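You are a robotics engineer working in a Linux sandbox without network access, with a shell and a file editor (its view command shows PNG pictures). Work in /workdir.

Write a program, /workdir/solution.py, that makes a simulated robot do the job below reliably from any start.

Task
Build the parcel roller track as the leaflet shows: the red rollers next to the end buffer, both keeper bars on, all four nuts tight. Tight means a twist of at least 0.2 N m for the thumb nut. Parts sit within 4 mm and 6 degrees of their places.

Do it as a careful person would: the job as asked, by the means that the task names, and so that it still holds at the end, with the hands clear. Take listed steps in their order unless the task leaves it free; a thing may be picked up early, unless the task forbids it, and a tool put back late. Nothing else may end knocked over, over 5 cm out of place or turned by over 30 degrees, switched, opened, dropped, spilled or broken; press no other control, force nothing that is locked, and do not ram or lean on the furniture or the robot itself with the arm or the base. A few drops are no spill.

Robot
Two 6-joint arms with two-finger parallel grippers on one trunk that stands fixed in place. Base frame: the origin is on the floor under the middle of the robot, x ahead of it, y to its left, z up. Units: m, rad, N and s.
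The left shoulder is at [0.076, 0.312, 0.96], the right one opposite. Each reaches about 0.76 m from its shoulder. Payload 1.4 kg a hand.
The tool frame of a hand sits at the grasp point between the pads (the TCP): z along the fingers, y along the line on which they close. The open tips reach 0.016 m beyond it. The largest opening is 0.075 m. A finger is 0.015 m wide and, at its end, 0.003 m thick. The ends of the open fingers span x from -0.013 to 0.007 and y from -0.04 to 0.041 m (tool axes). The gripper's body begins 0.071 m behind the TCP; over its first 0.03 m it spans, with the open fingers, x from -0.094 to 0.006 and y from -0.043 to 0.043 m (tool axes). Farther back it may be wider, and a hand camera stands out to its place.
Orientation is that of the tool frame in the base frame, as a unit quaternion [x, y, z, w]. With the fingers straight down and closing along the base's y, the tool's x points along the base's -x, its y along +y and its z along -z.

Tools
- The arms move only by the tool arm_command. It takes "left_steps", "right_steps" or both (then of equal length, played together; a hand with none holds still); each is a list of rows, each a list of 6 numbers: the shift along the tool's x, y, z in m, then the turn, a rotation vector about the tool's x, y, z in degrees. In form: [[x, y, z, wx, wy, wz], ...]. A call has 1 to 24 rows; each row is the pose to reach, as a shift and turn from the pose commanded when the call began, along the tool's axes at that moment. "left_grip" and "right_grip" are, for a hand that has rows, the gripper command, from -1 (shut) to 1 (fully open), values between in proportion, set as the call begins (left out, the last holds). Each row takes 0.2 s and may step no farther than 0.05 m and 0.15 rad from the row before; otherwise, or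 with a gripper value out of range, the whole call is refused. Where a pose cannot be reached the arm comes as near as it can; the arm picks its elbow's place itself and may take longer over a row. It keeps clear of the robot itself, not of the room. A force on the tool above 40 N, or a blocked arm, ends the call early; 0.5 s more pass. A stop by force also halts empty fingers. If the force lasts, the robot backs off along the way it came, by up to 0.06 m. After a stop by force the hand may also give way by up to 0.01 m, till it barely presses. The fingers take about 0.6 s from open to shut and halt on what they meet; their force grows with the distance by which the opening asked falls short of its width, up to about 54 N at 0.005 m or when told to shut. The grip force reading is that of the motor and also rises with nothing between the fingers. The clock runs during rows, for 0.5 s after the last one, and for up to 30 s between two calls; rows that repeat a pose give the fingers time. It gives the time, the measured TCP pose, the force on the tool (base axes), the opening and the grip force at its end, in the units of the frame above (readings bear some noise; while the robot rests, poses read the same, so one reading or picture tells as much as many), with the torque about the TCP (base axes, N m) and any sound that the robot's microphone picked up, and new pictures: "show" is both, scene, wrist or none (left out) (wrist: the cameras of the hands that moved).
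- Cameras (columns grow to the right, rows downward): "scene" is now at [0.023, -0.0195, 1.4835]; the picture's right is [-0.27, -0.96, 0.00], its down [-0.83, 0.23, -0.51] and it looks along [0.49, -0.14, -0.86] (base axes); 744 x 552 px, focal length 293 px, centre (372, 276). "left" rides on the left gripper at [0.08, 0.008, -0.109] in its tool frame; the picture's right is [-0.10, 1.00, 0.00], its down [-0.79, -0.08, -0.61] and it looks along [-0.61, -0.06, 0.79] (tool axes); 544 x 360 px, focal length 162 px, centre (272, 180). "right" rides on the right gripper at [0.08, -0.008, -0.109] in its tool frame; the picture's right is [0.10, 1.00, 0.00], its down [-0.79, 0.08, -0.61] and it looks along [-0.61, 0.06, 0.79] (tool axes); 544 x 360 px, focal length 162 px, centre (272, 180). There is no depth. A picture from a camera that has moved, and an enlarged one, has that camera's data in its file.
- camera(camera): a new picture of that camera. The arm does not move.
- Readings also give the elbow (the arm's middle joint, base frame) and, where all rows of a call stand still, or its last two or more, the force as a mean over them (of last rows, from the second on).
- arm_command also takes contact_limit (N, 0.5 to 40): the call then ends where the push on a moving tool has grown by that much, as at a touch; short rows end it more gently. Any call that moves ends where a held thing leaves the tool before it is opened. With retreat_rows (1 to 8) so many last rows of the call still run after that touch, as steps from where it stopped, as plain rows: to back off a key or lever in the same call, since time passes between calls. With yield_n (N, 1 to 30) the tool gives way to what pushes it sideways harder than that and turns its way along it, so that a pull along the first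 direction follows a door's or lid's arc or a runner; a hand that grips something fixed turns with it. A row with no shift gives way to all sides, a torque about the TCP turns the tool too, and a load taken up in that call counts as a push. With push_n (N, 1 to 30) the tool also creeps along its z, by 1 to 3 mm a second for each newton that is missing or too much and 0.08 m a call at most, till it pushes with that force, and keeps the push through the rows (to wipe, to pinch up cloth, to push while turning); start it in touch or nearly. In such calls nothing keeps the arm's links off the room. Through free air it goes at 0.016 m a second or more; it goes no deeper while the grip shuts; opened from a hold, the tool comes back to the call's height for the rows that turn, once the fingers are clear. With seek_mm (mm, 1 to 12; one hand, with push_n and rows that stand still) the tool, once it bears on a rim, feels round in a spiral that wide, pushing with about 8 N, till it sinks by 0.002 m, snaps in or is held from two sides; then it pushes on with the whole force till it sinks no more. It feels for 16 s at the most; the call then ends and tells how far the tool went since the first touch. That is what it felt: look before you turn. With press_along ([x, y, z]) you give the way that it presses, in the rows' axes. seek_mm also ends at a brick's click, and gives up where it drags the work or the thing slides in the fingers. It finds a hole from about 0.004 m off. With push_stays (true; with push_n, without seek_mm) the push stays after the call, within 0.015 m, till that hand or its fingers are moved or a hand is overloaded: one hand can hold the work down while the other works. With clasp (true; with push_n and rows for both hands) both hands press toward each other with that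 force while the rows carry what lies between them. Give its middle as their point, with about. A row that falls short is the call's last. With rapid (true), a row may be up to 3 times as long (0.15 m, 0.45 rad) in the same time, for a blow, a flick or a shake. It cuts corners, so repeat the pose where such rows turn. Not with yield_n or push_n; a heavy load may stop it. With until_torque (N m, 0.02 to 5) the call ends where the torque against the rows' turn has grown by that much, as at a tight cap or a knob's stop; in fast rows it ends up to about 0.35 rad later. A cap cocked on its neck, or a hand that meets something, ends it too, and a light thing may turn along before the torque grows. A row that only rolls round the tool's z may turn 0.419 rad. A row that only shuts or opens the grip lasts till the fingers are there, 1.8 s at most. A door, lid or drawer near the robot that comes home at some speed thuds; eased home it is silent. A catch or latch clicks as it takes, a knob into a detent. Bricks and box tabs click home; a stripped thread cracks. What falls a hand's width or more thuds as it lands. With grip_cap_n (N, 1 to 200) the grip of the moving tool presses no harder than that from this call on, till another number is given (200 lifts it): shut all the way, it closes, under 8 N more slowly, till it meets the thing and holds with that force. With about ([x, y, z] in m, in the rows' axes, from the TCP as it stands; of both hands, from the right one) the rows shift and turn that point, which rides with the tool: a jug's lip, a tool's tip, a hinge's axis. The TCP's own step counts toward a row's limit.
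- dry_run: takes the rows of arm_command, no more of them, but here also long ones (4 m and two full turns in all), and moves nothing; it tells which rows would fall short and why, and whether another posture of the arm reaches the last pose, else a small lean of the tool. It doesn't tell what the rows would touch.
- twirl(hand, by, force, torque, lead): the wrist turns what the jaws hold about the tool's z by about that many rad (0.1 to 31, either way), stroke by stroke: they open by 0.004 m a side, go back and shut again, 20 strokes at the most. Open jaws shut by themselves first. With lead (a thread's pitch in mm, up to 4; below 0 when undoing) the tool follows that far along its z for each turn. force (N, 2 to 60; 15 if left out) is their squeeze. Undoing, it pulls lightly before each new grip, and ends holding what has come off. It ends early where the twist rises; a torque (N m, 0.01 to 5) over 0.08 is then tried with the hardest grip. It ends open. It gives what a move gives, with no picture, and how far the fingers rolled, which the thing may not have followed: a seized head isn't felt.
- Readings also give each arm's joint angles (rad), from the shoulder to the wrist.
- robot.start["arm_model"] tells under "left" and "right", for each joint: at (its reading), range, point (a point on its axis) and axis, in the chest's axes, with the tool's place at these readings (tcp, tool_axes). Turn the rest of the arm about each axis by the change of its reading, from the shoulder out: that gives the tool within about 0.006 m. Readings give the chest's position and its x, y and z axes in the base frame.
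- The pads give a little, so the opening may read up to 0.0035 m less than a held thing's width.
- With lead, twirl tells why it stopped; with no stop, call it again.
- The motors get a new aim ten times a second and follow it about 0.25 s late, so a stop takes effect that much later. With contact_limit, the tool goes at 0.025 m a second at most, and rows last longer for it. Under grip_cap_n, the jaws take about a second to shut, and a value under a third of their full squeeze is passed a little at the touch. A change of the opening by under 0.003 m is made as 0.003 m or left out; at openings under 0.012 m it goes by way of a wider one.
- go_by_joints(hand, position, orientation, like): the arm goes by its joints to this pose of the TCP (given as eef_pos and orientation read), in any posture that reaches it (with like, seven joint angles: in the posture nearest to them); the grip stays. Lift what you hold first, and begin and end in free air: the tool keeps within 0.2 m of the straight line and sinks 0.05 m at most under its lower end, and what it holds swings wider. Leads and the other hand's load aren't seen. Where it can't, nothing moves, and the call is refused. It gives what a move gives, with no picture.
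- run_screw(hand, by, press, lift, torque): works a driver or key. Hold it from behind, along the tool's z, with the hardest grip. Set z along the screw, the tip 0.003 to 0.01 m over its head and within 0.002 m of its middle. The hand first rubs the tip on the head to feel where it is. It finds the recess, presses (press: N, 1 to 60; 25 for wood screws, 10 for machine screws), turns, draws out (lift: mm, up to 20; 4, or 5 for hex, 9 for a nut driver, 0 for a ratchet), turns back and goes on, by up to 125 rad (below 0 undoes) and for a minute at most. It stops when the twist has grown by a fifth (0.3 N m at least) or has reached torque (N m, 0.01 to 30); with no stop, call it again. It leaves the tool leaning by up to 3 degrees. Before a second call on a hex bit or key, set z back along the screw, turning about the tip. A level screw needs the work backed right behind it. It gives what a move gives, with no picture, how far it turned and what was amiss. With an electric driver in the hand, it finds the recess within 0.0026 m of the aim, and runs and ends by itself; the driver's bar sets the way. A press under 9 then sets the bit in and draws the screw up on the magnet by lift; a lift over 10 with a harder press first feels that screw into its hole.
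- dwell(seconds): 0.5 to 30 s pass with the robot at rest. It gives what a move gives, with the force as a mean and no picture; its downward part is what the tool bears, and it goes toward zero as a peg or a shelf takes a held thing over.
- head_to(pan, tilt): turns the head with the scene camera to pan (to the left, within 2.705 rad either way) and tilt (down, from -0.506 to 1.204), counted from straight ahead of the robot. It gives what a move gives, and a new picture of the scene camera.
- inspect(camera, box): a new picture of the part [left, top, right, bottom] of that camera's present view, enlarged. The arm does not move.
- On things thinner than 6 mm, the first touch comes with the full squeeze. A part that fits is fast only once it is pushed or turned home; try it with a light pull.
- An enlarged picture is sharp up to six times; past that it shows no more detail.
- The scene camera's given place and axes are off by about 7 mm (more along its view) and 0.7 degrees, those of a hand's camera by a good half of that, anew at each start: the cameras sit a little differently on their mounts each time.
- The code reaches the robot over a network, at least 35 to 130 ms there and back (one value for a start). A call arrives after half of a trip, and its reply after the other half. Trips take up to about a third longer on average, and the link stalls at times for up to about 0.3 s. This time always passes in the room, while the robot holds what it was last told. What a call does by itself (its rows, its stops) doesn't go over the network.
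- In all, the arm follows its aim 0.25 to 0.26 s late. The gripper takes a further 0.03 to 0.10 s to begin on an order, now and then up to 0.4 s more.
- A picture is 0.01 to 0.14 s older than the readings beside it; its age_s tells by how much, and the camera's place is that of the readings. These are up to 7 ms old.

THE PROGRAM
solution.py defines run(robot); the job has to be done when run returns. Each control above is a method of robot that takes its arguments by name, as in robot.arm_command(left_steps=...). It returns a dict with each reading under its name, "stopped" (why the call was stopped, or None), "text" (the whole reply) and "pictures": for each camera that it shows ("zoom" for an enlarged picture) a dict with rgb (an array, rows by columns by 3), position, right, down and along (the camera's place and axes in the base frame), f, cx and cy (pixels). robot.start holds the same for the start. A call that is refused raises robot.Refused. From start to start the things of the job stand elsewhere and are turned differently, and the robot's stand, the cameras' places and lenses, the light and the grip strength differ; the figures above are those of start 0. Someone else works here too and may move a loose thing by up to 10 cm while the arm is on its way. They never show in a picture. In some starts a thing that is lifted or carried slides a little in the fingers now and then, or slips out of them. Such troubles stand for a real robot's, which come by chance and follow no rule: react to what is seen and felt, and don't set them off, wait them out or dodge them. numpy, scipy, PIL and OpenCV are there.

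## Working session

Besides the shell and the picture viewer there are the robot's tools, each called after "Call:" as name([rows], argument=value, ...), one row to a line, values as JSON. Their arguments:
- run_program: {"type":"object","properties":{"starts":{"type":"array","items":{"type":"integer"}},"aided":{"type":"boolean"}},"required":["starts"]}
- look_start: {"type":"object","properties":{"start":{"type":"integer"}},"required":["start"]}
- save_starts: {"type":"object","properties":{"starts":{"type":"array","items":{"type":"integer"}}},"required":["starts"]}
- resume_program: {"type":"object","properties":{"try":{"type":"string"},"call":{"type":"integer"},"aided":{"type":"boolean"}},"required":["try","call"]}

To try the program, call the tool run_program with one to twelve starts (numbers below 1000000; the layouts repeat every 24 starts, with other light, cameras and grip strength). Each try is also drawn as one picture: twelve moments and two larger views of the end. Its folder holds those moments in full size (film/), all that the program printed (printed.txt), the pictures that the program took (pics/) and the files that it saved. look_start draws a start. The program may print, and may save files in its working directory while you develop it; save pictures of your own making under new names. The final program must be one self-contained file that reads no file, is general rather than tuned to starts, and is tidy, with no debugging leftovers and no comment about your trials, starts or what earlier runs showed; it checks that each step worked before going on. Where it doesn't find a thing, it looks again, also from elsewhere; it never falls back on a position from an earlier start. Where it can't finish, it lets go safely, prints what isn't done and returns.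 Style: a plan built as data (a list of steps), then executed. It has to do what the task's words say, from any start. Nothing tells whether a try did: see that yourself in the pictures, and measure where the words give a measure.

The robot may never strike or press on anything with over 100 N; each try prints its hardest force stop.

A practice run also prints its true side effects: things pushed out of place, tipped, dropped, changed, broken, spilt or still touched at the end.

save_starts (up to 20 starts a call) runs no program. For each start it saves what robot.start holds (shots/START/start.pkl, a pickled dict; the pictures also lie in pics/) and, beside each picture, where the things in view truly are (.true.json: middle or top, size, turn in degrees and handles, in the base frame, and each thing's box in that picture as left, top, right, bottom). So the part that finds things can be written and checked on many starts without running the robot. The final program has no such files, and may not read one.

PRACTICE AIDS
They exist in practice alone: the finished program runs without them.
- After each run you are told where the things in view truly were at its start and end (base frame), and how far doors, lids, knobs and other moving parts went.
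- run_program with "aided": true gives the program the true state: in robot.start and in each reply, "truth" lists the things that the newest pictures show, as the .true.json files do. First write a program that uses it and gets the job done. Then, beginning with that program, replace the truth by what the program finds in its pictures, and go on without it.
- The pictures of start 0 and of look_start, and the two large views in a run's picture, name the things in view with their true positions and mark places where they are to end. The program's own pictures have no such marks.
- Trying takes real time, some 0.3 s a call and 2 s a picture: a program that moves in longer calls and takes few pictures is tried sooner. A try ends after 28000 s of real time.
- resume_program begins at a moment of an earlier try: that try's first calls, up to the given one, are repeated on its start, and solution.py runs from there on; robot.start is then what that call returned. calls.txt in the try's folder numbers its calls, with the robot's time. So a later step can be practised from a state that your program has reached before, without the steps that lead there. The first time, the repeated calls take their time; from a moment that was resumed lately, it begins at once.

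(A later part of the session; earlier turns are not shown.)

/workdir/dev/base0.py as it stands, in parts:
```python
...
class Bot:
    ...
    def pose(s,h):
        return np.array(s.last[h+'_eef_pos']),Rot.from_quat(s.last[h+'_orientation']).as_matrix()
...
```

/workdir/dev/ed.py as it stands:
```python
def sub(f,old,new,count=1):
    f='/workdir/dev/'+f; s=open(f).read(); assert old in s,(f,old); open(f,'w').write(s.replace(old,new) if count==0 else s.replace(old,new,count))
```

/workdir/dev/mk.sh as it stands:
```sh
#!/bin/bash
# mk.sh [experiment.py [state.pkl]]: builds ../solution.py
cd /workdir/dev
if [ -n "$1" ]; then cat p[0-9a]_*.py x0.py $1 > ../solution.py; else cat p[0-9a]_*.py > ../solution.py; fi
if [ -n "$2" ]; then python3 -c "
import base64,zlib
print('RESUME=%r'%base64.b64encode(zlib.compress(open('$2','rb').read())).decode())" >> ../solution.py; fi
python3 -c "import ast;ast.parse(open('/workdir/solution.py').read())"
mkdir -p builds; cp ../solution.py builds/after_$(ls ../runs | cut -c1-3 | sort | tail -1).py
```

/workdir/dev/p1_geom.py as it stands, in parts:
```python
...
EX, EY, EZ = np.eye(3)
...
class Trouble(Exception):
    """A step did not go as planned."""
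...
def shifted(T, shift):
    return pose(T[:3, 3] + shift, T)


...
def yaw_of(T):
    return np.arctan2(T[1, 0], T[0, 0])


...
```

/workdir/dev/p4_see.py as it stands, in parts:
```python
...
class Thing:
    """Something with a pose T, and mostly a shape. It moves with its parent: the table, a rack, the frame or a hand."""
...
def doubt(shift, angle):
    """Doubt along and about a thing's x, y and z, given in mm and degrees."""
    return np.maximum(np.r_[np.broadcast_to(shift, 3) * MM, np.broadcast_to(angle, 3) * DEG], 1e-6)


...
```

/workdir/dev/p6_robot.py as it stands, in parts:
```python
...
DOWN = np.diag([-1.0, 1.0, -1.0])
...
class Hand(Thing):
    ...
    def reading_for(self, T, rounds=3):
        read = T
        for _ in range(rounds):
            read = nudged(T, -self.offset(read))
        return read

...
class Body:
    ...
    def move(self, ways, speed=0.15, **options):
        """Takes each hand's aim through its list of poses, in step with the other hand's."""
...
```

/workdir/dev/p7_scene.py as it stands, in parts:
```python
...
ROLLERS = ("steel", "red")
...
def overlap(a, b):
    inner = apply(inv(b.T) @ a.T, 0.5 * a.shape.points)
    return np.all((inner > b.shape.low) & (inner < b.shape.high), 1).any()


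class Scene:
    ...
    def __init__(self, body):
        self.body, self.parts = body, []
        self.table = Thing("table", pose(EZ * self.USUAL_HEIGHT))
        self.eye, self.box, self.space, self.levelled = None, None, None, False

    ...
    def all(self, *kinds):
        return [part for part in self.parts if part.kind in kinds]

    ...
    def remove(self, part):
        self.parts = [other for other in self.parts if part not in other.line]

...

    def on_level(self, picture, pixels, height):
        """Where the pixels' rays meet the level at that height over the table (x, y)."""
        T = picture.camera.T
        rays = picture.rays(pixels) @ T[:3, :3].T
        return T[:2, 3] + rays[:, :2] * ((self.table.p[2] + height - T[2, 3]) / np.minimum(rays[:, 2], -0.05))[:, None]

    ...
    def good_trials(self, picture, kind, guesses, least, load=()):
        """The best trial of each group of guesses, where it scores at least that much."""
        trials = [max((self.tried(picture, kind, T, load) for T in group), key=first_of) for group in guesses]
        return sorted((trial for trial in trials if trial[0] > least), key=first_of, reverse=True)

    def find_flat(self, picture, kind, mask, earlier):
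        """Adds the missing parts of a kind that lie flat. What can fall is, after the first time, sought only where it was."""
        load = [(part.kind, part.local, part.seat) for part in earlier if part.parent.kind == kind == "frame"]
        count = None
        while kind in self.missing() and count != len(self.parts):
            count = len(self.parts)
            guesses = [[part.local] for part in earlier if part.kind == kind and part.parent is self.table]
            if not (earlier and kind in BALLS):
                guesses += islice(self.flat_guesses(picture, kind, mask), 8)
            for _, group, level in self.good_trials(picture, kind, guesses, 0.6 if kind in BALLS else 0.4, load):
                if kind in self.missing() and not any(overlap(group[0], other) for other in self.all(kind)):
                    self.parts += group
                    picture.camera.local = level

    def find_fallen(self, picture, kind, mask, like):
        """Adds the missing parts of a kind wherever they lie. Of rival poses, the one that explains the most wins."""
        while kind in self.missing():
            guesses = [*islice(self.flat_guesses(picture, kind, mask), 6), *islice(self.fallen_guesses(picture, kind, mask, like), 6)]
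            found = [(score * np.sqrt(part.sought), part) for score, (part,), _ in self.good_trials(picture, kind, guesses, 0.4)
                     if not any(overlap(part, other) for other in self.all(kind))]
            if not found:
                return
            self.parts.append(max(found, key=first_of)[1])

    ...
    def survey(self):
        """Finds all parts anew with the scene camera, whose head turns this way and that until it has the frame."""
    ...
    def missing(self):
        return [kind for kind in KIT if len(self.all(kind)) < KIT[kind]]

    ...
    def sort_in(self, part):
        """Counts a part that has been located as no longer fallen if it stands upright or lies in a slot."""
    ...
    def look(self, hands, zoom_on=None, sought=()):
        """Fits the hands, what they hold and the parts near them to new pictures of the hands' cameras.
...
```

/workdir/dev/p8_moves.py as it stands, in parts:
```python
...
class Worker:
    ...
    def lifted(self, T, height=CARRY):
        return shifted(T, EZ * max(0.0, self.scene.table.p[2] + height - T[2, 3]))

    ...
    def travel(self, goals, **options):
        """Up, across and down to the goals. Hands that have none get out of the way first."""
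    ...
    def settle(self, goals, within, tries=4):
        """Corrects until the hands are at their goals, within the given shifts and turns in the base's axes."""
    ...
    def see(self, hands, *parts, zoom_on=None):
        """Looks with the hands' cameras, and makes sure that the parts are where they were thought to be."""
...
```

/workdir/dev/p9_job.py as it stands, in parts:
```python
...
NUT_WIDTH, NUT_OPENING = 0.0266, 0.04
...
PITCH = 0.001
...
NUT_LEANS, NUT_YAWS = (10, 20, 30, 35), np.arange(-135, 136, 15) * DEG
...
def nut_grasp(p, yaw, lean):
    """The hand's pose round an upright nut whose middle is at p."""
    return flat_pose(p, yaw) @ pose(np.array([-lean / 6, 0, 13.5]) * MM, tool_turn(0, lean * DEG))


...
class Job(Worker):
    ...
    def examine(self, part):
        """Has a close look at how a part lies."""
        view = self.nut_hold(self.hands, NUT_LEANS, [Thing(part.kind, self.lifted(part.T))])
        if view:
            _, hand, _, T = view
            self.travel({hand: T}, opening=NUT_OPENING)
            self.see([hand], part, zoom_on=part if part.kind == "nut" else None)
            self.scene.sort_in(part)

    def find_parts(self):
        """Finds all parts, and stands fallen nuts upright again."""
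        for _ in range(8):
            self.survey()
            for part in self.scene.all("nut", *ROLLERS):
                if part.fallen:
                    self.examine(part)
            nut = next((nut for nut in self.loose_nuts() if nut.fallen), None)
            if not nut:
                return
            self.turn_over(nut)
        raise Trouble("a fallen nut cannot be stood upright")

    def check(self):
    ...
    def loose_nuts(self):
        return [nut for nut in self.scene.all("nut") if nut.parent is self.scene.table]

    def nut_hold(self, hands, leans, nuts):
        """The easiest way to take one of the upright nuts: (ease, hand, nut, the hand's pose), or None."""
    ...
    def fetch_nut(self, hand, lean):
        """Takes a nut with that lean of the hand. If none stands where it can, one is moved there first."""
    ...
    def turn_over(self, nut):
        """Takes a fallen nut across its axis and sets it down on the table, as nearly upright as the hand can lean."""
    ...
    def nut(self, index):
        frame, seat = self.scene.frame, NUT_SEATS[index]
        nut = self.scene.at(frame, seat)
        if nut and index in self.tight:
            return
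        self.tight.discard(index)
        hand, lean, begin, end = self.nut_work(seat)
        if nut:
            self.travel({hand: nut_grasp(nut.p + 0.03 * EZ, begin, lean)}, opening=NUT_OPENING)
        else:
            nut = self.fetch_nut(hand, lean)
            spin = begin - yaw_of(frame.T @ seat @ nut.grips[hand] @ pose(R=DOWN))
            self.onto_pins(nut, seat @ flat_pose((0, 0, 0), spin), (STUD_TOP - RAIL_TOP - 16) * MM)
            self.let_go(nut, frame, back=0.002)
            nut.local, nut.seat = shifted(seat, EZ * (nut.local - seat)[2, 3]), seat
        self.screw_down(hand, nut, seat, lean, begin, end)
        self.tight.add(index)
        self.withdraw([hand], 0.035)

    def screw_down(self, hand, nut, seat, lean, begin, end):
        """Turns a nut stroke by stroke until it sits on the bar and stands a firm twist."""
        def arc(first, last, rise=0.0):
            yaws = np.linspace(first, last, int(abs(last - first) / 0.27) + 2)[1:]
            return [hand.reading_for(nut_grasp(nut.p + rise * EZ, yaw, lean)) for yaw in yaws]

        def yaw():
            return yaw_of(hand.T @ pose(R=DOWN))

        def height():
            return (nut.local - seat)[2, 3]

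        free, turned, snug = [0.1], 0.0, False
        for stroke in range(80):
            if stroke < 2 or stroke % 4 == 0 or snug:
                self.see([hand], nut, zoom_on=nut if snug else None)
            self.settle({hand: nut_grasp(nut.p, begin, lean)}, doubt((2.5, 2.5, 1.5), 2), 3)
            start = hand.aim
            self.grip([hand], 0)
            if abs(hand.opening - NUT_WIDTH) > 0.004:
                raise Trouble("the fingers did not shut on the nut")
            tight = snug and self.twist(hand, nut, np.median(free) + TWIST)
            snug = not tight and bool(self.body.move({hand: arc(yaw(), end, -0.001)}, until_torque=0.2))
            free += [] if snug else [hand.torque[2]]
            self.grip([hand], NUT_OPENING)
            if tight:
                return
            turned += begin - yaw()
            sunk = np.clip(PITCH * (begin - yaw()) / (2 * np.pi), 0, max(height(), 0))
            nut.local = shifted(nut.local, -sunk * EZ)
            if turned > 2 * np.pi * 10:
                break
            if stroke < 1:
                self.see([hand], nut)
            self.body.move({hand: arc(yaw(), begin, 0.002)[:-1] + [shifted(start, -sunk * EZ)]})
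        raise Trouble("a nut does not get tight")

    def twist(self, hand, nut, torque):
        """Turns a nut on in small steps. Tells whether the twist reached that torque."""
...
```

```bash
cd /workdir/dev; export OMP_NUM_THREADS=1 OPENBLAS_NUM_THREADS=1; cat > e_tmp.py <<'E'
from ed import sub
f='p9_job.py'
sub(f,'''        if nut:
            self.travel({hand: nut_grasp(nut.p + 0.03 * EZ, begin, lean)}, opening=NUT_OPENING)
        else:
            nut = self.fetch_nut(hand, lean)
            spin = begin - yaw_of(''','''        if nut:
            self.travel({hand: nut_grasp(nut.p + 0.03 * EZ, (begin + end) / 2, lean)}, opening=NUT_OPENING)
        else:
            nut = self.fetch_nut(hand, lean)
            spin = (begin + end) / 2 - yaw_of(''')
sub(f,'''"""Turns a nut stroke by stroke until it sits on the bar and stands a firm twist."""''',
'''"""Turns a nut, half a stroke and then stroke by stroke, until it sits on the bar and stands a firm twist."""''')
sub(f,'''            self.settle({hand: nut_grasp(nut.p, begin, lean)}, doubt((2.5, 2.5, 1.5), 2), 3)
''','''            first = begin if stroke else (begin + end) / 2
            self.settle({hand: nut_grasp(nut.p, first, lean)}, doubt((2.5, 2.5, 1.5), 2), 3)
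''')
sub(f,'''            turned += begin - yaw()
            sunk = np.clip(PITCH * (begin - yaw()) / (2 * np.pi), 0, max(height(), 0))
''','''            turned += first - yaw()
            sunk = np.clip(PITCH * (first - yaw()) / (2 * np.pi), 0, max(height(), 0))
''')
sub(f,'''            self.body.move({hand: arc(yaw(), begin, 0.002)[:-1] + [shifted(start, -sunk * EZ)]})
''','''            way_back = arc(yaw(), begin, 0.002)
            self.body.move({hand: way_back[:-1] + [shifted(start, -sunk * EZ)] if stroke else way_back})
''')
sub(f,'''        def arc(first, last, rise=0.0):
            yaws = np.linspace(first, last, int(abs(last - first) / 0.27) + 2)[1:]
            return [hand.reading_for(nut_grasp(nut.p + rise * EZ, yaw, lean)) for yaw in yaws]

        def yaw():
            return yaw_of(hand.T @ pose(R=DOWN))
''','''        def yaw():
            return yaw_of(hand.T @ pose(R=DOWN))

        def arc(last, rise):
            angles = np.linspace(yaw(), last, int(abs(last - yaw()) / 0.27) + 2)[1:]
            return [hand.reading_for(nut_grasp(nut.p + rise * EZ, angle, lean)) for angle in angles]
''')
sub(f,"arc(yaw(), end, -0.001)","arc(end, -0.001)")
sub(f,"arc(yaw(), begin, 0.002)","arc(begin, 0.002)")

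# false sightings
sub(f,'''        """Has a close look at how a part lies."""
        view = self.nut_hold(self.hands, NUT_LEANS, [Thing(part.kind, self.lifted(part.T))])
        if view:
            _, hand, _, T = view
            self.travel({hand: T}, opening=NUT_OPENING)
            self.see([hand], part, zoom_on=part if part.kind == "nut" else None)
            self.scene.sort_in(part)
''','''        """Has a close look at how a part lies. Tells whether it is there at all."""
        sighting = Thing(part.kind, part.T)
        view = self.nut_hold(self.hands, NUT_LEANS, [Thing(part.kind, self.lifted(part.T))])
        if view:
            _, hand, _, T = view
            self.travel({hand: T}, opening=NUT_OPENING)
            self.scene.look([hand], part if part.kind == "nut" else None, [part])
            if part.share < 0.5:
                self.scene.remove(part)
                self.scene.mistaken.append(sighting)
                return False
            self.scene.sort_in(part)
        return True
''')
sub(f,'''        for _ in range(8):
            self.survey()
            for part in self.scene.all("nut", *ROLLERS):
                if part.fallen:
                    self.examine(part)
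            nut = next((nut for nut in self.loose_nuts() if nut.fallen), None)
            if not nut:
                return
            self.turn_over(nut)
        raise Trouble("a fallen nut cannot be stood upright")
''','''        self.scene.mistaken = []
        for _ in range(8):
            self.survey()
            if all(self.examine(part) for part in self.scene.all("nut", *ROLLERS) if part.fallen):
                nut = next((nut for nut in self.loose_nuts() if nut.fallen), None)
                if not nut:
                    return
                self.turn_over(nut)
        raise Trouble("a fallen part cannot be made out or stood upright")
''')
f='p7_scene.py'
sub(f,'''        self.body, self.parts = body, []
''','''        self.body, self.parts = body, []
        self.mistaken = []      # sightings that a close look did not bear out
''')
sub(f,'''                if kind in self.missing() and not any(overlap(group[0], other) for other in self.all(kind)):
''','''                if kind in self.missing() and self.is_new(group[0]):
''')
sub(f,'''            found = [(score * np.sqrt(part.sought), part) for score, (part,), _ in self.good_trials(picture, kind, guesses, 0.4)
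                     if not any(overlap(part, other) for other in self.all(kind))]
''','''            trials = self.good_trials(picture, kind, guesses, 0.4)
            found = [(score * np.sqrt(part.sought), part) for score, (part,), _ in trials if self.is_new(part)]
''')
sub(f,'''    def on_level(self''','''    def is_new(self, part):
        return not any(overlap(part, other) for other in self.parts + self.mistaken if other.kind == part.kind)

    def on_level(self''')
E
python3 e_tmp.py; grep -n "fill_seats" p*.py
```

```text
p7_scene.py:227:    def fill_seats(self, picture, holder):
p7_scene.py:248:        self.fill_seats(picture, part)
p7_scene.py:295:                self.fill_seats(picture, holder)
```

```bash
cd /workdir/dev; export OMP_NUM_THREADS=1 OPENBLAS_NUM_THREADS=1; (ERR=1 MOVE=1 python3 sim.py "range(6)" > /tmp/s1.txt 2>&1 &) ; ERR=1 MOVE=1 python3 sim.py "range(6,12)" > /tmp/s2.txt 2>&1; sleep 10; cat /tmp/s1.txt /tmp/s2.txt | cut -c1-220; cat dry.py; ./mk.sh e0.py; python3 dry.py
```

```text
0 0.544 -0.114 rollers 10 shove(0.45,-0.37) bar 0:-35,0:0 bar 8:0,-8:0 pull 70 bar 0:-20,0:-20 bar 0:-35,0:-20 n l10/180 n r10/180 n l35/140 n r10/180 buffer -32:-0 | 9s 
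1 0.533 -0.044 rollers 10 bar 0:0,0:0 bar 0:-20,0:0 pull 45 bar 0:-20,0:-20 bar 0:-35,0:-30 shove(0.41,-0.36) n l10/180 n r10/180 n l30/150 n r20/160 buffer -32:-20 | 9s 
2 0.523 -0.052 rollers 10 bar 0:0,0:0 bar -0:-35,0:-10 pull 40 bar 0:-20,0:-20 bar 0:-35,0:-30 shove(0.42,0.24) n l10/180 n r10/180 n l30/155 n r20/160 buffer 36:-0 | 8s 
3 0.547 -0.108 rollers 10 shove(0.37,0.24) bar 0:-20,0:0 bar 0:0,0:0 pull 70 bar 0:-20,0:-20 bar 0:-35,0:-20 n l10/180 n r10/180 n l35/145 n r10/180 buffer -36:-20 | 9s 
4 0.542 -0.133 rollers 10 bar 0:-35,0:0 n bar 0:-35,0:-25 pull 70 bar 0:-20,0:-20 bar 0:-35,0:-20 shove(0.36,0.11) n l10/180 n r10/180 n l30/130 n r10/180 buffer -28:0 | 9s 
5 0.535 -0.104 rollers 10 bar 0:-20,0:0 n bar 0:0,0:0 pull 60 bar 0:-20,0:-20 bar 0:-35,0:-20 shove(0.34,0.24) n l10/180 n r10/180 n l35/135 n r10/180 buffer -28:-0 | 9s 
6 0.544 -0.057 rollers 10 shove(0.38,-0.37) bar 0:-10,0:0 bar 0:0,0:-25 pull 60 bar 0:-20,0:-20 bar 0:-35,0:-25 n l10/180 n r10/180 n l30/145 n r20/165 buffer 44:-0 | 9s 
7 0.543 -0.117 rollers 10 bar 0:-35,0:0 n bar 0:-10,0:0 pull 75 bar 0:-20,0:-20 bar 0:-35,-0:-20 shove(0.48,0.15) n l10/180 n r10/180 n l35/130 n r10/180 buffer 44:-0 | 10s 
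8 0.525 -0.169 rollers 9 bar 0:-35,0:0 bar 0:-10,0:0 pull 70 bar 0:-20,0:-20 bar 0:-35,0:-20 shove(0.34,0.14) n l10/180 n r10/180 n l35/130 n r10/180 buffer -24:-0 | 8s 
9 0.544 -0.197 rollers 10 shove(0.41,-0.46) bar 0:-35,0:0 n bar 0:-20,0:0 pull 95 bar 0:-20,0:-20 bar 0:-35,0:-20 n l10/180 n r10/180 n l35/115 n r10/180 buffer 36:0 | 10s 
10 0.539 0.003 rollers 10 bar 0:0,0:-10 bar 0:0,0:-25 pull 60 bar 0:-20,0:-20 bar 0:-30,0:-35 shove(0.37,0.37) n l10/180 n r10/180 n l20/170 n r30/150 buffer -36:0 | 9s 
11 0.590 -0.051 rollers 10 bar 0:-35,0:-35 n bar 8:-10,-8:0 pull 105 bar 0:-20,0:-20 bar 0:-35,-0:-30 shove(0.38,-0.36) n l10/180 n r10/180 n l30/145 n r20/170 buffer -48:-0 | 10s 
import os,pickle
G={}; exec(open('/workdir/solution.py').read(),G)
class R:
    start=pickle.load(open('/workdir/runs/007_start0/log.pkl','rb'))['start']
    class Refused(Exception): pass
    def __getattr__(s,n): raise SystemExit('first call '+n)
os.chdir('/tmp'); G['run'](R())first call arm_command
```

Call:
run_program(starts=[96,97,98,99,100,101,102,103,104,105,106,107])

```text
start 96: the program ran to its end; ended at 586 s after 426 calls; force stops 0; side effects: none; picture: runs/035_start96/film.png
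truly, at the start (base frame, m): steel roller middle [0.572, 0.327, 0.765], turned -100.0 degrees; steel roller middle [0.564, 0.283, 0.765], turned -100.0 degrees; steel roller middle [0.549, 0.194, 0.765], turned -100.0 degrees; steel roller middle [0.611, -0.401, 0.765], turned -77.0 degrees; steel roller middle [0.632, -0.489, 0.765], turned -77.0 degrees; steel roller middle [0.642, -0.533, 0.765], turned -77.0 degrees; brake roller middle [0.556, 0.239, 0.765], turned -100.0 degrees; brake roller middle [0.622, -0.445, 0.765], turned -77.0 degrees; keeper bar middle [0.353, -0.084, 0.748], turned -93.0 degrees; keeper bar middle [0.412, -0.099, 0.748], turned -94.0 degrees; end buffer middle [0.677, -0.297, 0.765], turned -171.0 degrees; thumb nut middle [0.389, 0.169, 0.749], turned -17.0 degrees; thumb nut middle [0.402, 0.253, 0.749], turned -78.0 degrees; thumb nut middle [0.447, -0.409, 0.749], turned -70.0 degrees; thumb nut middle [0.382, -0.408, 0.749], turned -25.0 degrees; roller rest middle [0.56, 0.26, 0.754], turned -100.0 degrees
truly, at the end (base frame, m): steel roller middle [0.484, -0.031, 0.78], turned -90.0 degrees; steel roller middle [0.484, 0.014, 0.78], turned -90.0 degrees; steel roller middle [0.483, 0.059, 0.78], turned -90.0 degrees; steel roller middle [0.485, -0.166, 0.78], turned -89.0 degrees; steel roller middle [0.484, -0.075, 0.78], turned -90.0 degrees; steel roller middle [0.485, -0.12, 0.78], turned -90.0 degrees; brake roller middle [0.485, -0.21, 0.78], turned -90.0 degrees; brake roller middle [0.486, -0.255, 0.78], turned -90.0 degrees; keeper bar middle [0.559, -0.098, 0.793], turned -90.0 degrees; keeper bar middle [0.408, -0.098, 0.793], turned -90.0 degrees; end buffer middle [0.677, -0.297, 0.765], turned -171.0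 degrees; thumb nut middle [0.389, 0.169, 0.749], turned -17.0 degrees; thumb nut middle [0.407, 0.089, 0.81], turned -124.0 degrees; thumb nut middle [0.447, -0.409, 0.749], turned -70.0 degrees; thumb nut middle [0.382, -0.408, 0.749], turned -25.0 degrees; roller rest middle [0.621, -0.47, 0.754], turned -76.0 degrees
thumb nut 2 on and tight: the nut is not where it was (2 of 49 edge points)
thumb nut 2 on and tight: the nut is not where it was (2 of 51 edge points)
thumb nut 2 on and tight: the nut is not where it was (2 of 51 edge points)
thumb nut 2 on and tight: the nut is not where it was (3 of 50 edge points)
thumb nut 2 on and tight: the nut is not where it was (2 of 51 edge points)
thumb nut 2 on and tight: the nut is not where it was (3 of 50 edge points)
Not done: thumb nut 2 on and tight; thumb nut 3 on and tight; thumb nut 4 on and tight; end buffer; check the track

start 97: the program ran to its end; ended at 1265 s after 670 calls; force stops 0; side effects: none; picture: runs/035_start97/film.png
truly, at the start (base frame, m): steel roller middle [0.593, 0.346, 0.765], turned -117.0 degrees; steel roller middle [0.573, 0.306, 0.765], turned -117.0 degrees; steel roller middle [0.531, 0.227, 0.765], turned -117.0 degrees; steel roller middle [0.548, -0.374, 0.765], turned -107.0 degrees; steel roller middle [0.523, -0.461, 0.765], turned -107.0 degrees; steel roller middle [0.51, -0.504, 0.765], turned -107.0 degrees; brake roller middle [0.552, 0.267, 0.765], turned -117.0 degrees; brake roller middle [0.536, -0.418, 0.765], turned -107.0 degrees; keeper bar middle [0.354, -0.056, 0.748], turned -94.0 degrees; keeper bar middle [0.413, -0.003, 0.748], turned -93.0 degrees; end buffer middle [0.688, -0.217, 0.765], turned 158.0 degrees; thumb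 nut middle [0.346, 0.2, 0.749], turned 107.0 degrees; thumb nut middle [0.401, 0.269, 0.749], turned 10.0 degrees; thumb nut middle [0.367, -0.292, 0.749], turned -52.0 degrees; thumb nut middle [0.365, -0.364, 0.749], turned -110.0 degrees; roller rest middle [0.529, -0.438, 0.754], turned -107.0 degrees
truly, at the end (base frame, m): steel roller middle [0.491, 0.11, 0.78], turned -90.0 degrees; steel roller middle [0.491, 0.065, 0.78], turned -90.0 degrees; steel roller middle [0.491, 0.02, 0.78], turned -89.0 degrees; steel roller middle [0.492, -0.114, 0.78], turned -90.0 degrees; steel roller middle [0.492, -0.024, 0.78], turned -90.0 degrees; steel roller middle [0.492, -0.069, 0.78], turned -90.0 degrees; brake roller middle [0.493, -0.204, 0.78], turned -90.0 degrees; brake roller middle [0.492, -0.159, 0.78], turned -89.0 degrees; keeper bar middle [0.566, -0.047, 0.793], turned -90.0 degrees; keeper bar middle [0.415, -0.047, 0.793], turned -90.0 degrees; end buffer middle [0.492, -0.262, 0.795], turned 91.0 degrees; thumb nut middle [0.415, 0.14, 0.81], turned 63.0 degrees; thumb nut middle [0.565, 0.141, 0.81], turned -28.0 degrees; thumb nut middle [0.417, -0.234, 0.81], turned -64.0 degrees; thumb nut middle [0.567, -0.233, 0.81], turned -127.0 degrees; roller rest middle [0.525, -0.438, 0.754], turned -106.0 degrees
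The track is built.

start 98: the program ran to its end; ended at 1255 s after 729 calls; force stops 0; side effects: none; picture: runs/035_start98/film.png
truly, at the start (base frame, m): steel roller middle [0.58, 0.366, 0.765], turned -120.0 degrees; steel roller middle [0.558, 0.327, 0.765], turned -120.0 degrees; steel roller middle [0.513, 0.249, 0.765], turned -120.0 degrees; steel roller middle [0.467, -0.366, 0.765], turned -60.0 degrees; steel roller middle [0.512, -0.444, 0.765], turned -60.0 degrees; steel roller middle [0.534, -0.483, 0.765], turned -60.0 degrees; brake roller middle [0.535, 0.288, 0.765], turned -120.0 degrees; brake roller middle [0.49, -0.405, 0.765], turned -60.0 degrees; keeper bar middle [0.367, -0.047, 0.748], turned -89.0 degrees; keeper bar middle [0.417, -0.056, 0.748], turned -91.0 degrees; end buffer middle [0.674, -0.075, 0.765], turned -170.0 degrees; thumb nut middle [0.363, 0.191, 0.749], turned 156.0 degrees; thumb nut middle [0.362, 0.27, 0.749], turned 88.0 degrees; thumb nut middle [0.348, -0.295, 0.749], turned 71.0 degrees; thumb nut middle [0.35, -0.393, 0.749], turned -159.0 degrees; roller rest middle [0.5, -0.424, 0.754], turned -60.0 degrees
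truly, at the end (base frame, m): steel roller middle [0.472, 0.11, 0.78], turned -90.0 degrees; steel roller middle [0.472, 0.066, 0.78], turned -90.0 degrees; steel roller middle [0.472, 0.021, 0.78], turned -90.0 degrees; steel roller middle [0.472, -0.069, 0.78], turned -90.0 degrees; steel roller middle [0.471, -0.025, 0.78], turned -90.0 degrees; steel roller middle [0.472, -0.114, 0.78], turned -90.0 degrees; brake roller middle [0.472, -0.204, 0.78], turned -90.0 degrees; brake roller middle [0.472, -0.158, 0.78], turned -90.0 degrees; keeper bar middle [0.546, -0.047, 0.793], turned -90.0 degrees; keeper bar middle [0.395, -0.046, 0.793], turned -90.0 degrees; end buffer middle [0.471, -0.261, 0.795], turned -90.0 degrees; thumb nut middle [0.546, 0.141, 0.81], turned 169.0 degrees; thumb nut middle [0.396, 0.14, 0.81], turned 38.0 degrees; thumb nut middle [0.396, -0.234, 0.81], turned 58.0 degrees; thumb nut middle [0.546, -0.233, 0.81], turned -175.0 degrees; roller rest middle [0.497, -0.423, 0.754], turned -60.0 degrees
thumb nut 3 on and tight: a move was cut short at the end of the arm's reach
  while putting the nut down: a move was cut short at the end of the arm's reach
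thumb nut 3 on and tight: a move was cut short at the end of the arm's reach
The track is built.

start 99: the program ran to its end; ended at 1300 s after 763 calls; force stops 0; side effects: none; picture: runs/035_start99/film.png
truly, at the start (base frame, m): steel roller middle [0.555, 0.28, 0.765], turned -86.0 degrees; steel roller middle [0.558, 0.235, 0.765], turned -86.0 degrees; steel roller middle [0.564, 0.145, 0.765], turned -86.0 degrees; steel roller middle [0.541, -0.417, 0.765], turned -84.0 degrees; steel roller middle [0.551, -0.506, 0.765], turned -84.0 degrees; steel roller middle [0.556, -0.551, 0.765], turned -84.0 degrees; brake roller middle [0.561, 0.19, 0.765], turned -86.0 degrees; brake roller middle [0.546, -0.461, 0.765], turned -84.0 degrees; keeper bar middle [0.355, -0.109, 0.748], turned -92.0 degrees; keeper bar middle [0.411, -0.085, 0.748], turned -87.0 degrees; end buffer middle [0.684, -0.266, 0.765], turned -42.0 degrees; thumb nut middle [0.353, 0.148, 0.749], turned -34.0 degrees; thumb nut middle [0.411, 0.238, 0.749], turned -30.0 degrees; thumb nut middle [0.383, -0.358, 0.749], turned -167.0 degrees; thumb nut middle [0.338, -0.452, 0.749], turned -140.0 degrees; roller rest middle [0.548, -0.483, 0.754], turned -84.0 degrees
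truly, at the end (base frame, m): steel roller middle [0.476, 0.058, 0.78], turned -89.0 degrees; steel roller middle [0.476, 0.013, 0.78], turned -89.0 degrees; steel roller middle [0.477, -0.032, 0.78], turned -89.0 degrees; steel roller middle [0.479, -0.167, 0.78], turned -89.0 degrees; steel roller middle [0.477, -0.122, 0.78], turned -89.0 degrees; steel roller middle [0.477, -0.077, 0.78], turned -89.0 degrees; brake roller middle [0.479, -0.212, 0.78], turned -89.0 degrees; brake roller middle [0.48, -0.257, 0.78], turned -89.0 degrees; keeper bar middle [0.552, -0.099, 0.793], turned -89.0 degrees; keeper bar middle [0.401, -0.101, 0.793], turned -89.0 degrees; end buffer middle [0.479, -0.314, 0.795], turned -89.0 degrees; thumb nut middle [0.399, 0.086, 0.81], turned -116.0 degrees; thumb nut middle [0.549, 0.089, 0.81], turned -75.0 degrees; thumb nut middle [0.554, -0.285, 0.81], turned 163.0 degrees; thumb nut middle [0.404, -0.288, 0.81], turned -159.0 degrees; roller rest middle [0.545, -0.483, 0.754], turned -83.0 degrees
solution.py:2231: RuntimeWarning: invalid value encountered in arccos
  _wrap(Worker,'take',lambda s,part,grasps,*a,**k:T_('take',_where(part),' '.join('%s tilt %.0f'%(h.side,np.arccos(-(part.T@G)[2,2])/DEG) for h,G in grasps.items())),
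The track is built.

start 100: the program ran to its end; ended at 1243 s after 732 calls; force stops 0; side effects: none; picture: runs/035_start100/film.png
truly, at the start (base frame, m): steel roller middle [0.643, 0.319, 0.765], turned -93.0 degrees; steel roller middle [0.641, 0.274, 0.765], turned -93.0 degrees; steel roller middle [0.637, 0.184, 0.765], turned -93.0 degrees; steel roller middle [0.538, -0.397, 0.765], turned -96.0 degrees; steel roller middle [0.529, -0.486, 0.765], turned -96.0 degrees; steel roller middle [0.524, -0.531, 0.765], turned -96.0 degrees; brake roller middle [0.639, 0.229, 0.765], turned -93.0 degrees; brake roller middle [0.533, -0.442, 0.765], turned -96.0 degrees; keeper bar middle [0.367, -0.095, 0.748], turned -88.0 degrees; keeper bar middle [0.42, -0.109, 0.748], turned -90.0 degrees; end buffer middle [0.654, -0.372, 0.765], turned -175.0 degrees; thumb nut middle [0.446, 0.14, 0.749], turned 135.0 degrees; thumb nut middle [0.438, 0.247, 0.749], turned -96.0 degrees; thumb nut middle [0.376, -0.339, 0.749], turned -1.0 degrees; thumb nut middle [0.395, -0.449, 0.749], turned -5.0 degrees; roller rest middle [0.531, -0.463, 0.754], turned -96.0 degrees
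truly, at the end (base frame, m): steel roller middle [0.483, -0.032, 0.78], turned -90.0 degrees; steel roller middle [0.483, 0.013, 0.78], turned -90.0 degrees; steel roller middle [0.483, 0.058, 0.78], turned -90.0 degrees; steel roller middle [0.484, -0.167, 0.78], turned -90.0 degrees; steel roller middle [0.483, -0.076, 0.78], turned -90.0 degrees; steel roller middle [0.483, -0.121, 0.78], turned -90.0 degrees; brake roller middle [0.484, -0.211, 0.78], turned -90.0 degrees; brake roller middle [0.484, -0.256, 0.78], turned -90.0 degrees; keeper bar middle [0.558, -0.099, 0.793], turned -90.0 degrees; keeper bar middle [0.407, -0.1, 0.793], turned -90.0 degrees; end buffer middle [0.483, -0.314, 0.795], turned -89.0 degrees; thumb nut middle [0.556, 0.088, 0.81], turned 123.0 degrees; thumb nut middle [0.406, 0.088, 0.81], turned -139.0 degrees; thumb nut middle [0.408, -0.286, 0.81], turned -30.0 degrees; thumb nut middle [0.558, -0.286, 0.81], turned -30.0 degrees; roller rest middle [0.527, -0.463, 0.754], turned -95.0 degrees
The track is built.

start 101: the program ran to its end; ended at 1334 s after 803 calls; force stops 0; side effects: none; picture: runs/035_start101/film.png
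truly, at the start (base frame, m): steel roller middle [0.515, 0.314, 0.765], turned -66.0 degrees; steel roller middle [0.533, 0.273, 0.765], turned -66.0 degrees; steel roller middle [0.569, 0.191, 0.765], turned -66.0 degrees; steel roller middle [0.523, -0.393, 0.765], turned -95.0 degrees; steel roller middle [0.515, -0.483, 0.765], turned -95.0 degrees; steel roller middle [0.511, -0.528, 0.765], turned -95.0 degrees; brake roller middle [0.551, 0.232, 0.765], turned -66.0 degrees; brake roller middle [0.519, -0.438, 0.765], turned -95.0 degrees; keeper bar middle [0.343, -0.112, 0.748], turned -92.0 degrees; keeper bar middle [0.401, -0.102, 0.748], turned -89.0 degrees; end buffer middle [0.648, -0.228, 0.765], turned -2.0 degrees; thumb nut middle [0.353, 0.12, 0.749], turned 102.0 degrees; thumb nut middle [0.354, 0.187, 0.749], turned -147.0 degrees; thumb nut middle [0.364, -0.354, 0.749], turned 54.0 degrees; thumb nut middle [0.356, -0.407, 0.749], turned 1.0 degrees; roller rest middle [0.542, 0.252, 0.754], turned -66.0 degrees
truly, at the end (base frame, m): steel roller middle [0.479, 0.058, 0.78], turned -90.0 degrees; steel roller middle [0.479, -0.032, 0.78], turned -90.0 degrees; steel roller middle [0.479, 0.013, 0.78], turned -90.0 degrees; steel roller middle [0.479, -0.167, 0.78], turned -90.0 degrees; steel roller middle [0.479, -0.077, 0.78], turned -90.0 degrees; steel roller middle [0.479, -0.122, 0.78], turned -90.0 degrees; brake roller middle [0.479, -0.257, 0.78], turned -90.0 degrees; brake roller middle [0.479, -0.212, 0.78], turned -90.0 degrees; keeper bar middle [0.554, -0.1, 0.793], turned -90.0 degrees; keeper bar middle [0.403, -0.099, 0.793], turned -90.0 degrees; end buffer middle [0.478, -0.314, 0.795], turned -90.0 degrees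; thumb nut middle [0.554, 0.088, 0.81], turned 60.0 degrees; thumb nut middle [0.404, 0.088, 0.81], turned 163.0 degrees; thumb nut middle [0.553, -0.286, 0.81], turned 32.0 degrees; thumb nut middle [0.403, -0.286, 0.81], turned -24.0 degrees; roller rest middle [0.512, -0.459, 0.754], turned -94.0 degrees
The track is built.

start 102: the program ran to its end; ended at 1264 s after 709 calls; force stops 0; side effects: none; picture: runs/035_start102/film.png
truly, at the start (base frame, m): steel roller middle [0.6, 0.372, 0.765], turned -109.0 degrees; steel roller middle [0.585, 0.33, 0.765], turned -109.0 degrees; steel roller middle [0.556, 0.245, 0.765], turned -109.0 degrees; steel roller middle [0.572, -0.344, 0.765], turned -88.0 degrees; steel roller middle [0.575, -0.433, 0.765], turned -88.0 degrees; steel roller middle [0.577, -0.478, 0.765], turned -88.0 degrees; brake roller middle [0.571, 0.287, 0.765], turned -109.0 degrees; brake roller middle [0.573, -0.389, 0.765], turned -88.0 degrees; keeper bar middle [0.356, -0.062, 0.748], turned -95.0 degrees; keeper bar middle [0.412, -0.058, 0.748], turned -88.0 degrees; end buffer middle [0.703, -0.146, 0.765], turned -6.0 degrees; thumb nut middle [0.442, 0.208, 0.749], turned -86.0 degrees; thumb nut middle [0.37, 0.277, 0.749], turned -139.0 degrees; thumb nut middle [0.424, -0.315, 0.749], turned 51.0 degrees; thumb nut middle [0.339, -0.298, 0.749], turned -133.0 degrees; roller rest middle [0.574, -0.41, 0.754], turned -88.0 degrees
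truly, at the end (base frame, m): steel roller middle [0.487, 0.109, 0.78], turned -90.0 degrees; steel roller middle [0.487, 0.064, 0.78], turned -90.0 degrees; steel roller middle [0.488, 0.019, 0.78], turned -90.0 degrees; steel roller middle [0.487, -0.071, 0.78], turned -90.0 degrees; steel roller middle [0.488, -0.116, 0.78], turned -90.0 degrees; steel roller middle [0.488, -0.026, 0.78], turned -90.0 degrees; brake roller middle [0.489, -0.206, 0.78], turned -90.0 degrees; brake roller middle [0.489, -0.161, 0.78], turned -90.0 degrees; keeper bar middle [0.562, -0.048, 0.793], turned -90.0 degrees; keeper bar middle [0.411, -0.049, 0.793], turned -90.0 degrees; end buffer middle [0.487, -0.264, 0.795], turned 91.0 degrees; thumb nut middle [0.561, 0.139, 0.81], turned -154.0 degrees; thumb nut middle [0.411, 0.138, 0.81], turned 173.0 degrees; thumb nut middle [0.563, -0.235, 0.81], turned 29.0 degrees; thumb nut middle [0.413, -0.236, 0.81], turned -143.0 degrees; roller rest middle [0.569, -0.409, 0.754], turned -88.0 degrees
The track is built.

start 103: the program ran to its end; ended at 1232 s after 739 calls; force stops 0; side effects: none; picture: runs/035_start103/film.png
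truly, at the start (base frame, m): steel roller middle [0.608, 0.296, 0.765], turned -123.0 degrees; steel roller middle [0.583, 0.259, 0.765], turned -123.0 degrees; steel roller middle [0.534, 0.183, 0.765], turned -123.0 degrees; steel roller middle [0.581, -0.426, 0.765], turned -111.0 degrees; steel roller middle [0.549, -0.511, 0.765], turned -111.0 degrees; steel roller middle [0.533, -0.553, 0.765], turned -111.0 degrees; brake roller middle [0.559, 0.221, 0.765], turned -123.0 degrees; brake roller middle [0.565, -0.469, 0.765], turned -111.0 degrees; keeper bar middle [0.354, -0.064, 0.748], turned -91.0 degrees; keeper bar middle [0.405, -0.089, 0.748], turned -91.0 degrees; end buffer middle [0.714, -0.31, 0.765], turned 175.0 degrees; thumb nut middle [0.413, 0.148, 0.749], turned -28.0 degrees; thumb nut middle [0.4, 0.208, 0.749], turned 19.0 degrees; thumb nut middle [0.413, -0.336, 0.749], turned -46.0 degrees; thumb nut middle [0.356, -0.404, 0.749], turned 15.0 degrees; roller rest middle [0.571, 0.239, 0.754], turned -123.0 degrees
truly, at the end (base frame, m): steel roller middle [0.487, 0.06, 0.78], turned -89.0 degrees; steel roller middle [0.488, 0.015, 0.78], turned -89.0 degrees; steel roller middle [0.488, -0.03, 0.78], turned -89.0 degrees; steel roller middle [0.49, -0.119, 0.78], turned -90.0 degrees; steel roller middle [0.489, -0.164, 0.78], turned -89.0 degrees; steel roller middle [0.489, -0.074, 0.78], turned -89.0 degrees; brake roller middle [0.491, -0.254, 0.78], turned -89.0 degrees; brake roller middle [0.49, -0.209, 0.78], turned -89.0 degrees; keeper bar middle [0.564, -0.097, 0.793], turned -89.0 degrees; keeper bar middle [0.413, -0.099, 0.793], turned -89.0 degrees; end buffer middle [0.491, -0.312, 0.795], turned -89.0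 degrees; thumb nut middle [0.561, 0.091, 0.81], turned -71.0 degrees; thumb nut middle [0.411, 0.089, 0.81], turned -39.0 degrees; thumb nut middle [0.566, -0.283, 0.81], turned -66.0 degrees; thumb nut middle [0.416, -0.285, 0.81], turned -4.0 degrees; roller rest middle [0.555, -0.488, 0.754], turned -111.0 degrees
The track is built.

start 104: the program ran to its end; ended at 1178 s after 683 calls; force stops 0; side effects: none; picture: runs/035_start104/film.png
truly, at the start (base frame, m): steel roller middle [0.519, 0.231, 0.765], turned -81.0 degrees; steel roller middle [0.526, 0.187, 0.765], turned -81.0 degrees; steel roller middle [0.54, 0.098, 0.765], turned -81.0 degrees; steel roller middle [0.557, -0.435, 0.765], turned -95.0 degrees; steel roller middle [0.549, -0.524, 0.765], turned -95.0 degrees; steel roller middle [0.545, -0.569, 0.765], turned -95.0 degrees; brake roller middle [0.533, 0.142, 0.765], turned -81.0 degrees; brake roller middle [0.553, -0.48, 0.765], turned -95.0 degrees; keeper bar middle [0.346, -0.087, 0.748], turned -90.0 degrees; keeper bar middle [0.39, -0.172, 0.748], turned -93.0 degrees; end buffer middle [0.659, -0.325, 0.765], turned 14.0 degrees; thumb nut middle [0.401, 0.102, 0.749], turned 115.0 degrees; thumb nut middle [0.362, 0.19, 0.749], turned -5.0 degrees; thumb nut middle [0.371, -0.417, 0.749], turned 22.0 degrees; thumb nut middle [0.376, -0.519, 0.749], turned 37.0 degrees; roller rest middle [0.551, -0.501, 0.754], turned -95.0 degrees
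truly, at the end (base frame, m): steel roller middle [0.463, 0.009, 0.78], turned -89.0 degrees; steel roller middle [0.463, -0.036, 0.78], turned -89.0 degrees; steel roller middle [0.464, -0.08, 0.78], turned -90.0 degrees; steel roller middle [0.466, -0.215, 0.78], turned -89.0 degrees; steel roller middle [0.465, -0.125, 0.78], turned -90.0 degrees; steel roller middle [0.465, -0.17, 0.78], turned -89.0 degrees; brake roller middle [0.467, -0.305, 0.78], turned -89.0 degrees; brake roller middle [0.466, -0.261, 0.78], turned -89.0 degrees; keeper bar middle [0.538, -0.148, 0.793], turned -89.0 degrees; keeper bar middle [0.388, -0.148, 0.793], turned -89.0 degrees; end buffer middle [0.466, -0.362, 0.795], turned -89.0 degrees; thumb nut middle [0.536, 0.04, 0.81], turned 70.0 degrees; thumb nut middle [0.386, 0.038, 0.81], turned -57.0 degrees; thumb nut middle [0.39, -0.335, 0.81], turned -7.0 degrees; thumb nut middle [0.54, -0.334, 0.81], turned 15.0 degrees; pen tray middle [0.02, 0.636, 0.854], turned -44.0 degrees
The track is built.

start 105: the program ran to its end; ended at 1368 s after 835 calls; force stops 0; side effects: none; picture: runs/035_start105/film.png
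truly, at the start (base frame, m): steel roller middle [0.559, 0.232, 0.765], turned -64.0 degrees; steel roller middle [0.579, 0.191, 0.765], turned -64.0 degrees; steel roller middle [0.618, 0.11, 0.765], turned -64.0 degrees; steel roller middle [0.557, -0.475, 0.765], turned -82.0 degrees; steel roller middle [0.571, -0.564, 0.765], turned -82.0 degrees; steel roller middle [0.577, -0.608, 0.765], turned -82.0 degrees; brake roller middle [0.598, 0.151, 0.765], turned -64.0 degrees; brake roller middle [0.564, -0.519, 0.765], turned -82.0 degrees; keeper bar middle [0.351, -0.214, 0.748], turned -87.0 degrees; keeper bar middle [0.407, -0.196, 0.748], turned -92.0 degrees; end buffer middle [0.683, -0.304, 0.765], turned 177.0 degrees; thumb nut middle [0.443, 0.057, 0.749], turned 124.0 degrees; thumb nut middle [0.353, 0.118, 0.749], turned 38.0 degrees; thumb nut middle [0.413, -0.436, 0.749], turned -163.0 degrees; thumb nut middle [0.421, -0.553, 0.749], turned -8.0 degrees; pen tray middle [0.02, 0.586, 0.854], turned -44.0 degrees
truly, at the end (base frame, m): steel roller middle [0.45, -0.089, 0.78], turned -90.0 degrees; steel roller middle [0.45, -0.134, 0.78], turned -90.0 degrees; steel roller middle [0.45, -0.044, 0.78], turned -90.0 degrees; steel roller middle [0.45, -0.268, 0.78], turned -90.0 degrees; steel roller middle [0.45, -0.179, 0.78], turned -90.0 degrees; steel roller middle [0.451, -0.224, 0.78], turned -90.0 degrees; brake roller middle [0.451, -0.313, 0.78], turned -90.0 degrees; brake roller middle [0.451, -0.358, 0.78], turned -90.0 degrees; keeper bar middle [0.524, -0.201, 0.793], turned -90.0 degrees; keeper bar middle [0.374, -0.202, 0.793], turned -90.0 degrees; end buffer middle [0.45, -0.416, 0.795], turned -89.0 degrees;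 thumb nut middle [0.523, -0.014, 0.81], turned 71.0 degrees; thumb nut middle [0.373, -0.015, 0.81], turned -28.0 degrees; thumb nut middle [0.375, -0.389, 0.81], turned 147.0 degrees; thumb nut middle [0.525, -0.388, 0.81], turned -46.0 degrees; pen tray middle [0.02, 0.586, 0.854], turned -44.0 degrees
thumb nut 4 on and tight: the nut is not where it was (0 of 64 edge points)
The track is built.

start 106: the program ran to its end; ended at 1399 s after 798 calls; force stops 0; side effects: none; picture: runs/035_start106/film.png
truly, at the start (base frame, m): steel roller middle [0.542, 0.386, 0.765], turned -94.0 degrees; steel roller middle [0.538, 0.342, 0.765], turned -94.0 degrees; steel roller middle [0.532, 0.252, 0.765], turned -94.0 degrees; steel roller middle [0.624, -0.323, 0.765], turned -104.0 degrees; steel roller middle [0.602, -0.41, 0.765], turned -104.0 degrees; steel roller middle [0.591, -0.454, 0.765], turned -104.0 degrees; brake roller middle [0.535, 0.297, 0.765], turned -94.0 degrees; brake roller middle [0.613, -0.367, 0.765], turned -104.0 degrees; keeper bar middle [0.357, 0.029, 0.748], turned -91.0 degrees; keeper bar middle [0.416, -0.013, 0.748], turned -88.0 degrees; thumb nut middle [0.343, 0.269, 0.749], turned -44.0 degrees; thumb nut middle [0.415, 0.307, 0.749], turned 15.0 degrees; thumb nut middle [0.369, -0.265, 0.749], turned -112.0 degrees; thumb nut middle [0.433, -0.259, 0.749], turned 9.0 degrees; track frame middle [0.535, -0.012, 0.777], turned -90.0 degrees; roller rest middle [0.537, 0.318, 0.754], turned -94.0 degrees
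truly, at the end (base frame, m): steel roller middle [0.486, 0.07, 0.78], turned -90.0 degrees; steel roller middle [0.485, 0.115, 0.78], turned -90.0 degrees; steel roller middle [0.485, 0.16, 0.78], turned -90.0 degrees; steel roller middle [0.486, -0.065, 0.78], turned -90.0 degrees; steel roller middle [0.485, 0.025, 0.78], turned -90.0 degrees; steel roller middle [0.486, -0.02, 0.78], turned -90.0 degrees; brake roller middle [0.487, -0.155, 0.78], turned -89.0 degrees; brake roller middle [0.487, -0.11, 0.78], turned -90.0 degrees; keeper bar middle [0.56, 0.003, 0.793], turned -90.0 degrees; keeper bar middle [0.409, 0.002, 0.793], turned -90.0 degrees; end buffer middle [0.486, -0.212, 0.795], turned -89.0 degrees; thumb nut middle [0.409, 0.189, 0.81], turned -86.0 degrees; thumb nut middle [0.559, 0.19, 0.81], turned -11.0 degrees; thumb nut middle [0.411, -0.185, 0.81], turned -118.0 degrees; thumb nut middle [0.561, -0.184, 0.81], turned 64.0 degrees; roller rest middle [0.534, 0.318, 0.754], turned -95.0 degrees
thumb nut 4 on and tight: the nut does not go onto its pins
The track is built.

start 107: the program ran to its end; ended at 1296 s after 725 calls; force stops 0; side effects: none; picture: runs/035_start107/film.png
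truly, at the start (base frame, m): steel roller middle [0.626, 0.383, 0.765], turned -119.0 degrees; steel roller middle [0.605, 0.344, 0.765], turned -119.0 degrees; steel roller middle [0.561, 0.265, 0.765], turned -119.0 degrees; steel roller middle [0.562, -0.368, 0.765], turned -105.0 degrees; steel roller middle [0.539, -0.455, 0.765], turned -105.0 degrees; steel roller middle [0.527, -0.498, 0.765], turned -105.0 degrees; brake roller middle [0.583, 0.304, 0.765], turned -119.0 degrees; brake roller middle [0.55, -0.411, 0.765], turned -105.0 degrees; keeper bar middle [0.393, -0.043, 0.748], turned -90.0 degrees; keeper bar middle [0.462, -0.044, 0.748], turned -87.0 degrees; end buffer middle [0.745, -0.22, 0.765], turned -162.0 degrees; thumb nut middle [0.439, 0.237, 0.749], turned -13.0 degrees; thumb nut middle [0.388, 0.259, 0.749], turned 73.0 degrees; thumb nut middle [0.423, -0.281, 0.749], turned -46.0 degrees; thumb nut middle [0.36, -0.29, 0.749], turned -167.0 degrees; pen tray middle [0.07, 0.736, 0.854], turned -44.0 degrees
truly, at the end (base frame, m): steel roller middle [0.498, 0.11, 0.78], turned -90.0 degrees; steel roller middle [0.498, 0.065, 0.78], turned -90.0 degrees; steel roller middle [0.498, 0.02, 0.78], turned -90.0 degrees; steel roller middle [0.499, -0.114, 0.78], turned -90.0 degrees; steel roller middle [0.499, -0.024, 0.78], turned -90.0 degrees; steel roller middle [0.499, -0.07, 0.78], turned -89.0 degrees; brake roller middle [0.5, -0.204, 0.78], turned -90.0 degrees; brake roller middle [0.499, -0.159, 0.78], turned -89.0 degrees; keeper bar middle [0.573, -0.048, 0.793], turned -90.0 degrees; keeper bar middle [0.422, -0.047, 0.793], turned -90.0 degrees; end buffer middle [0.498, -0.262, 0.795], turned 90.0 degrees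; thumb nut middle [0.572, 0.14, 0.81], turned -43.0 degrees; thumb nut middle [0.422, 0.14, 0.81], turned 33.0 degrees; thumb nut middle [0.573, -0.234, 0.81], turned -61.0 degrees; thumb nut middle [0.423, -0.234, 0.81], turned 163.0 degrees; roller rest middle [0.539, -0.431, 0.754], turned -105.0 degrees
The track is built.
```

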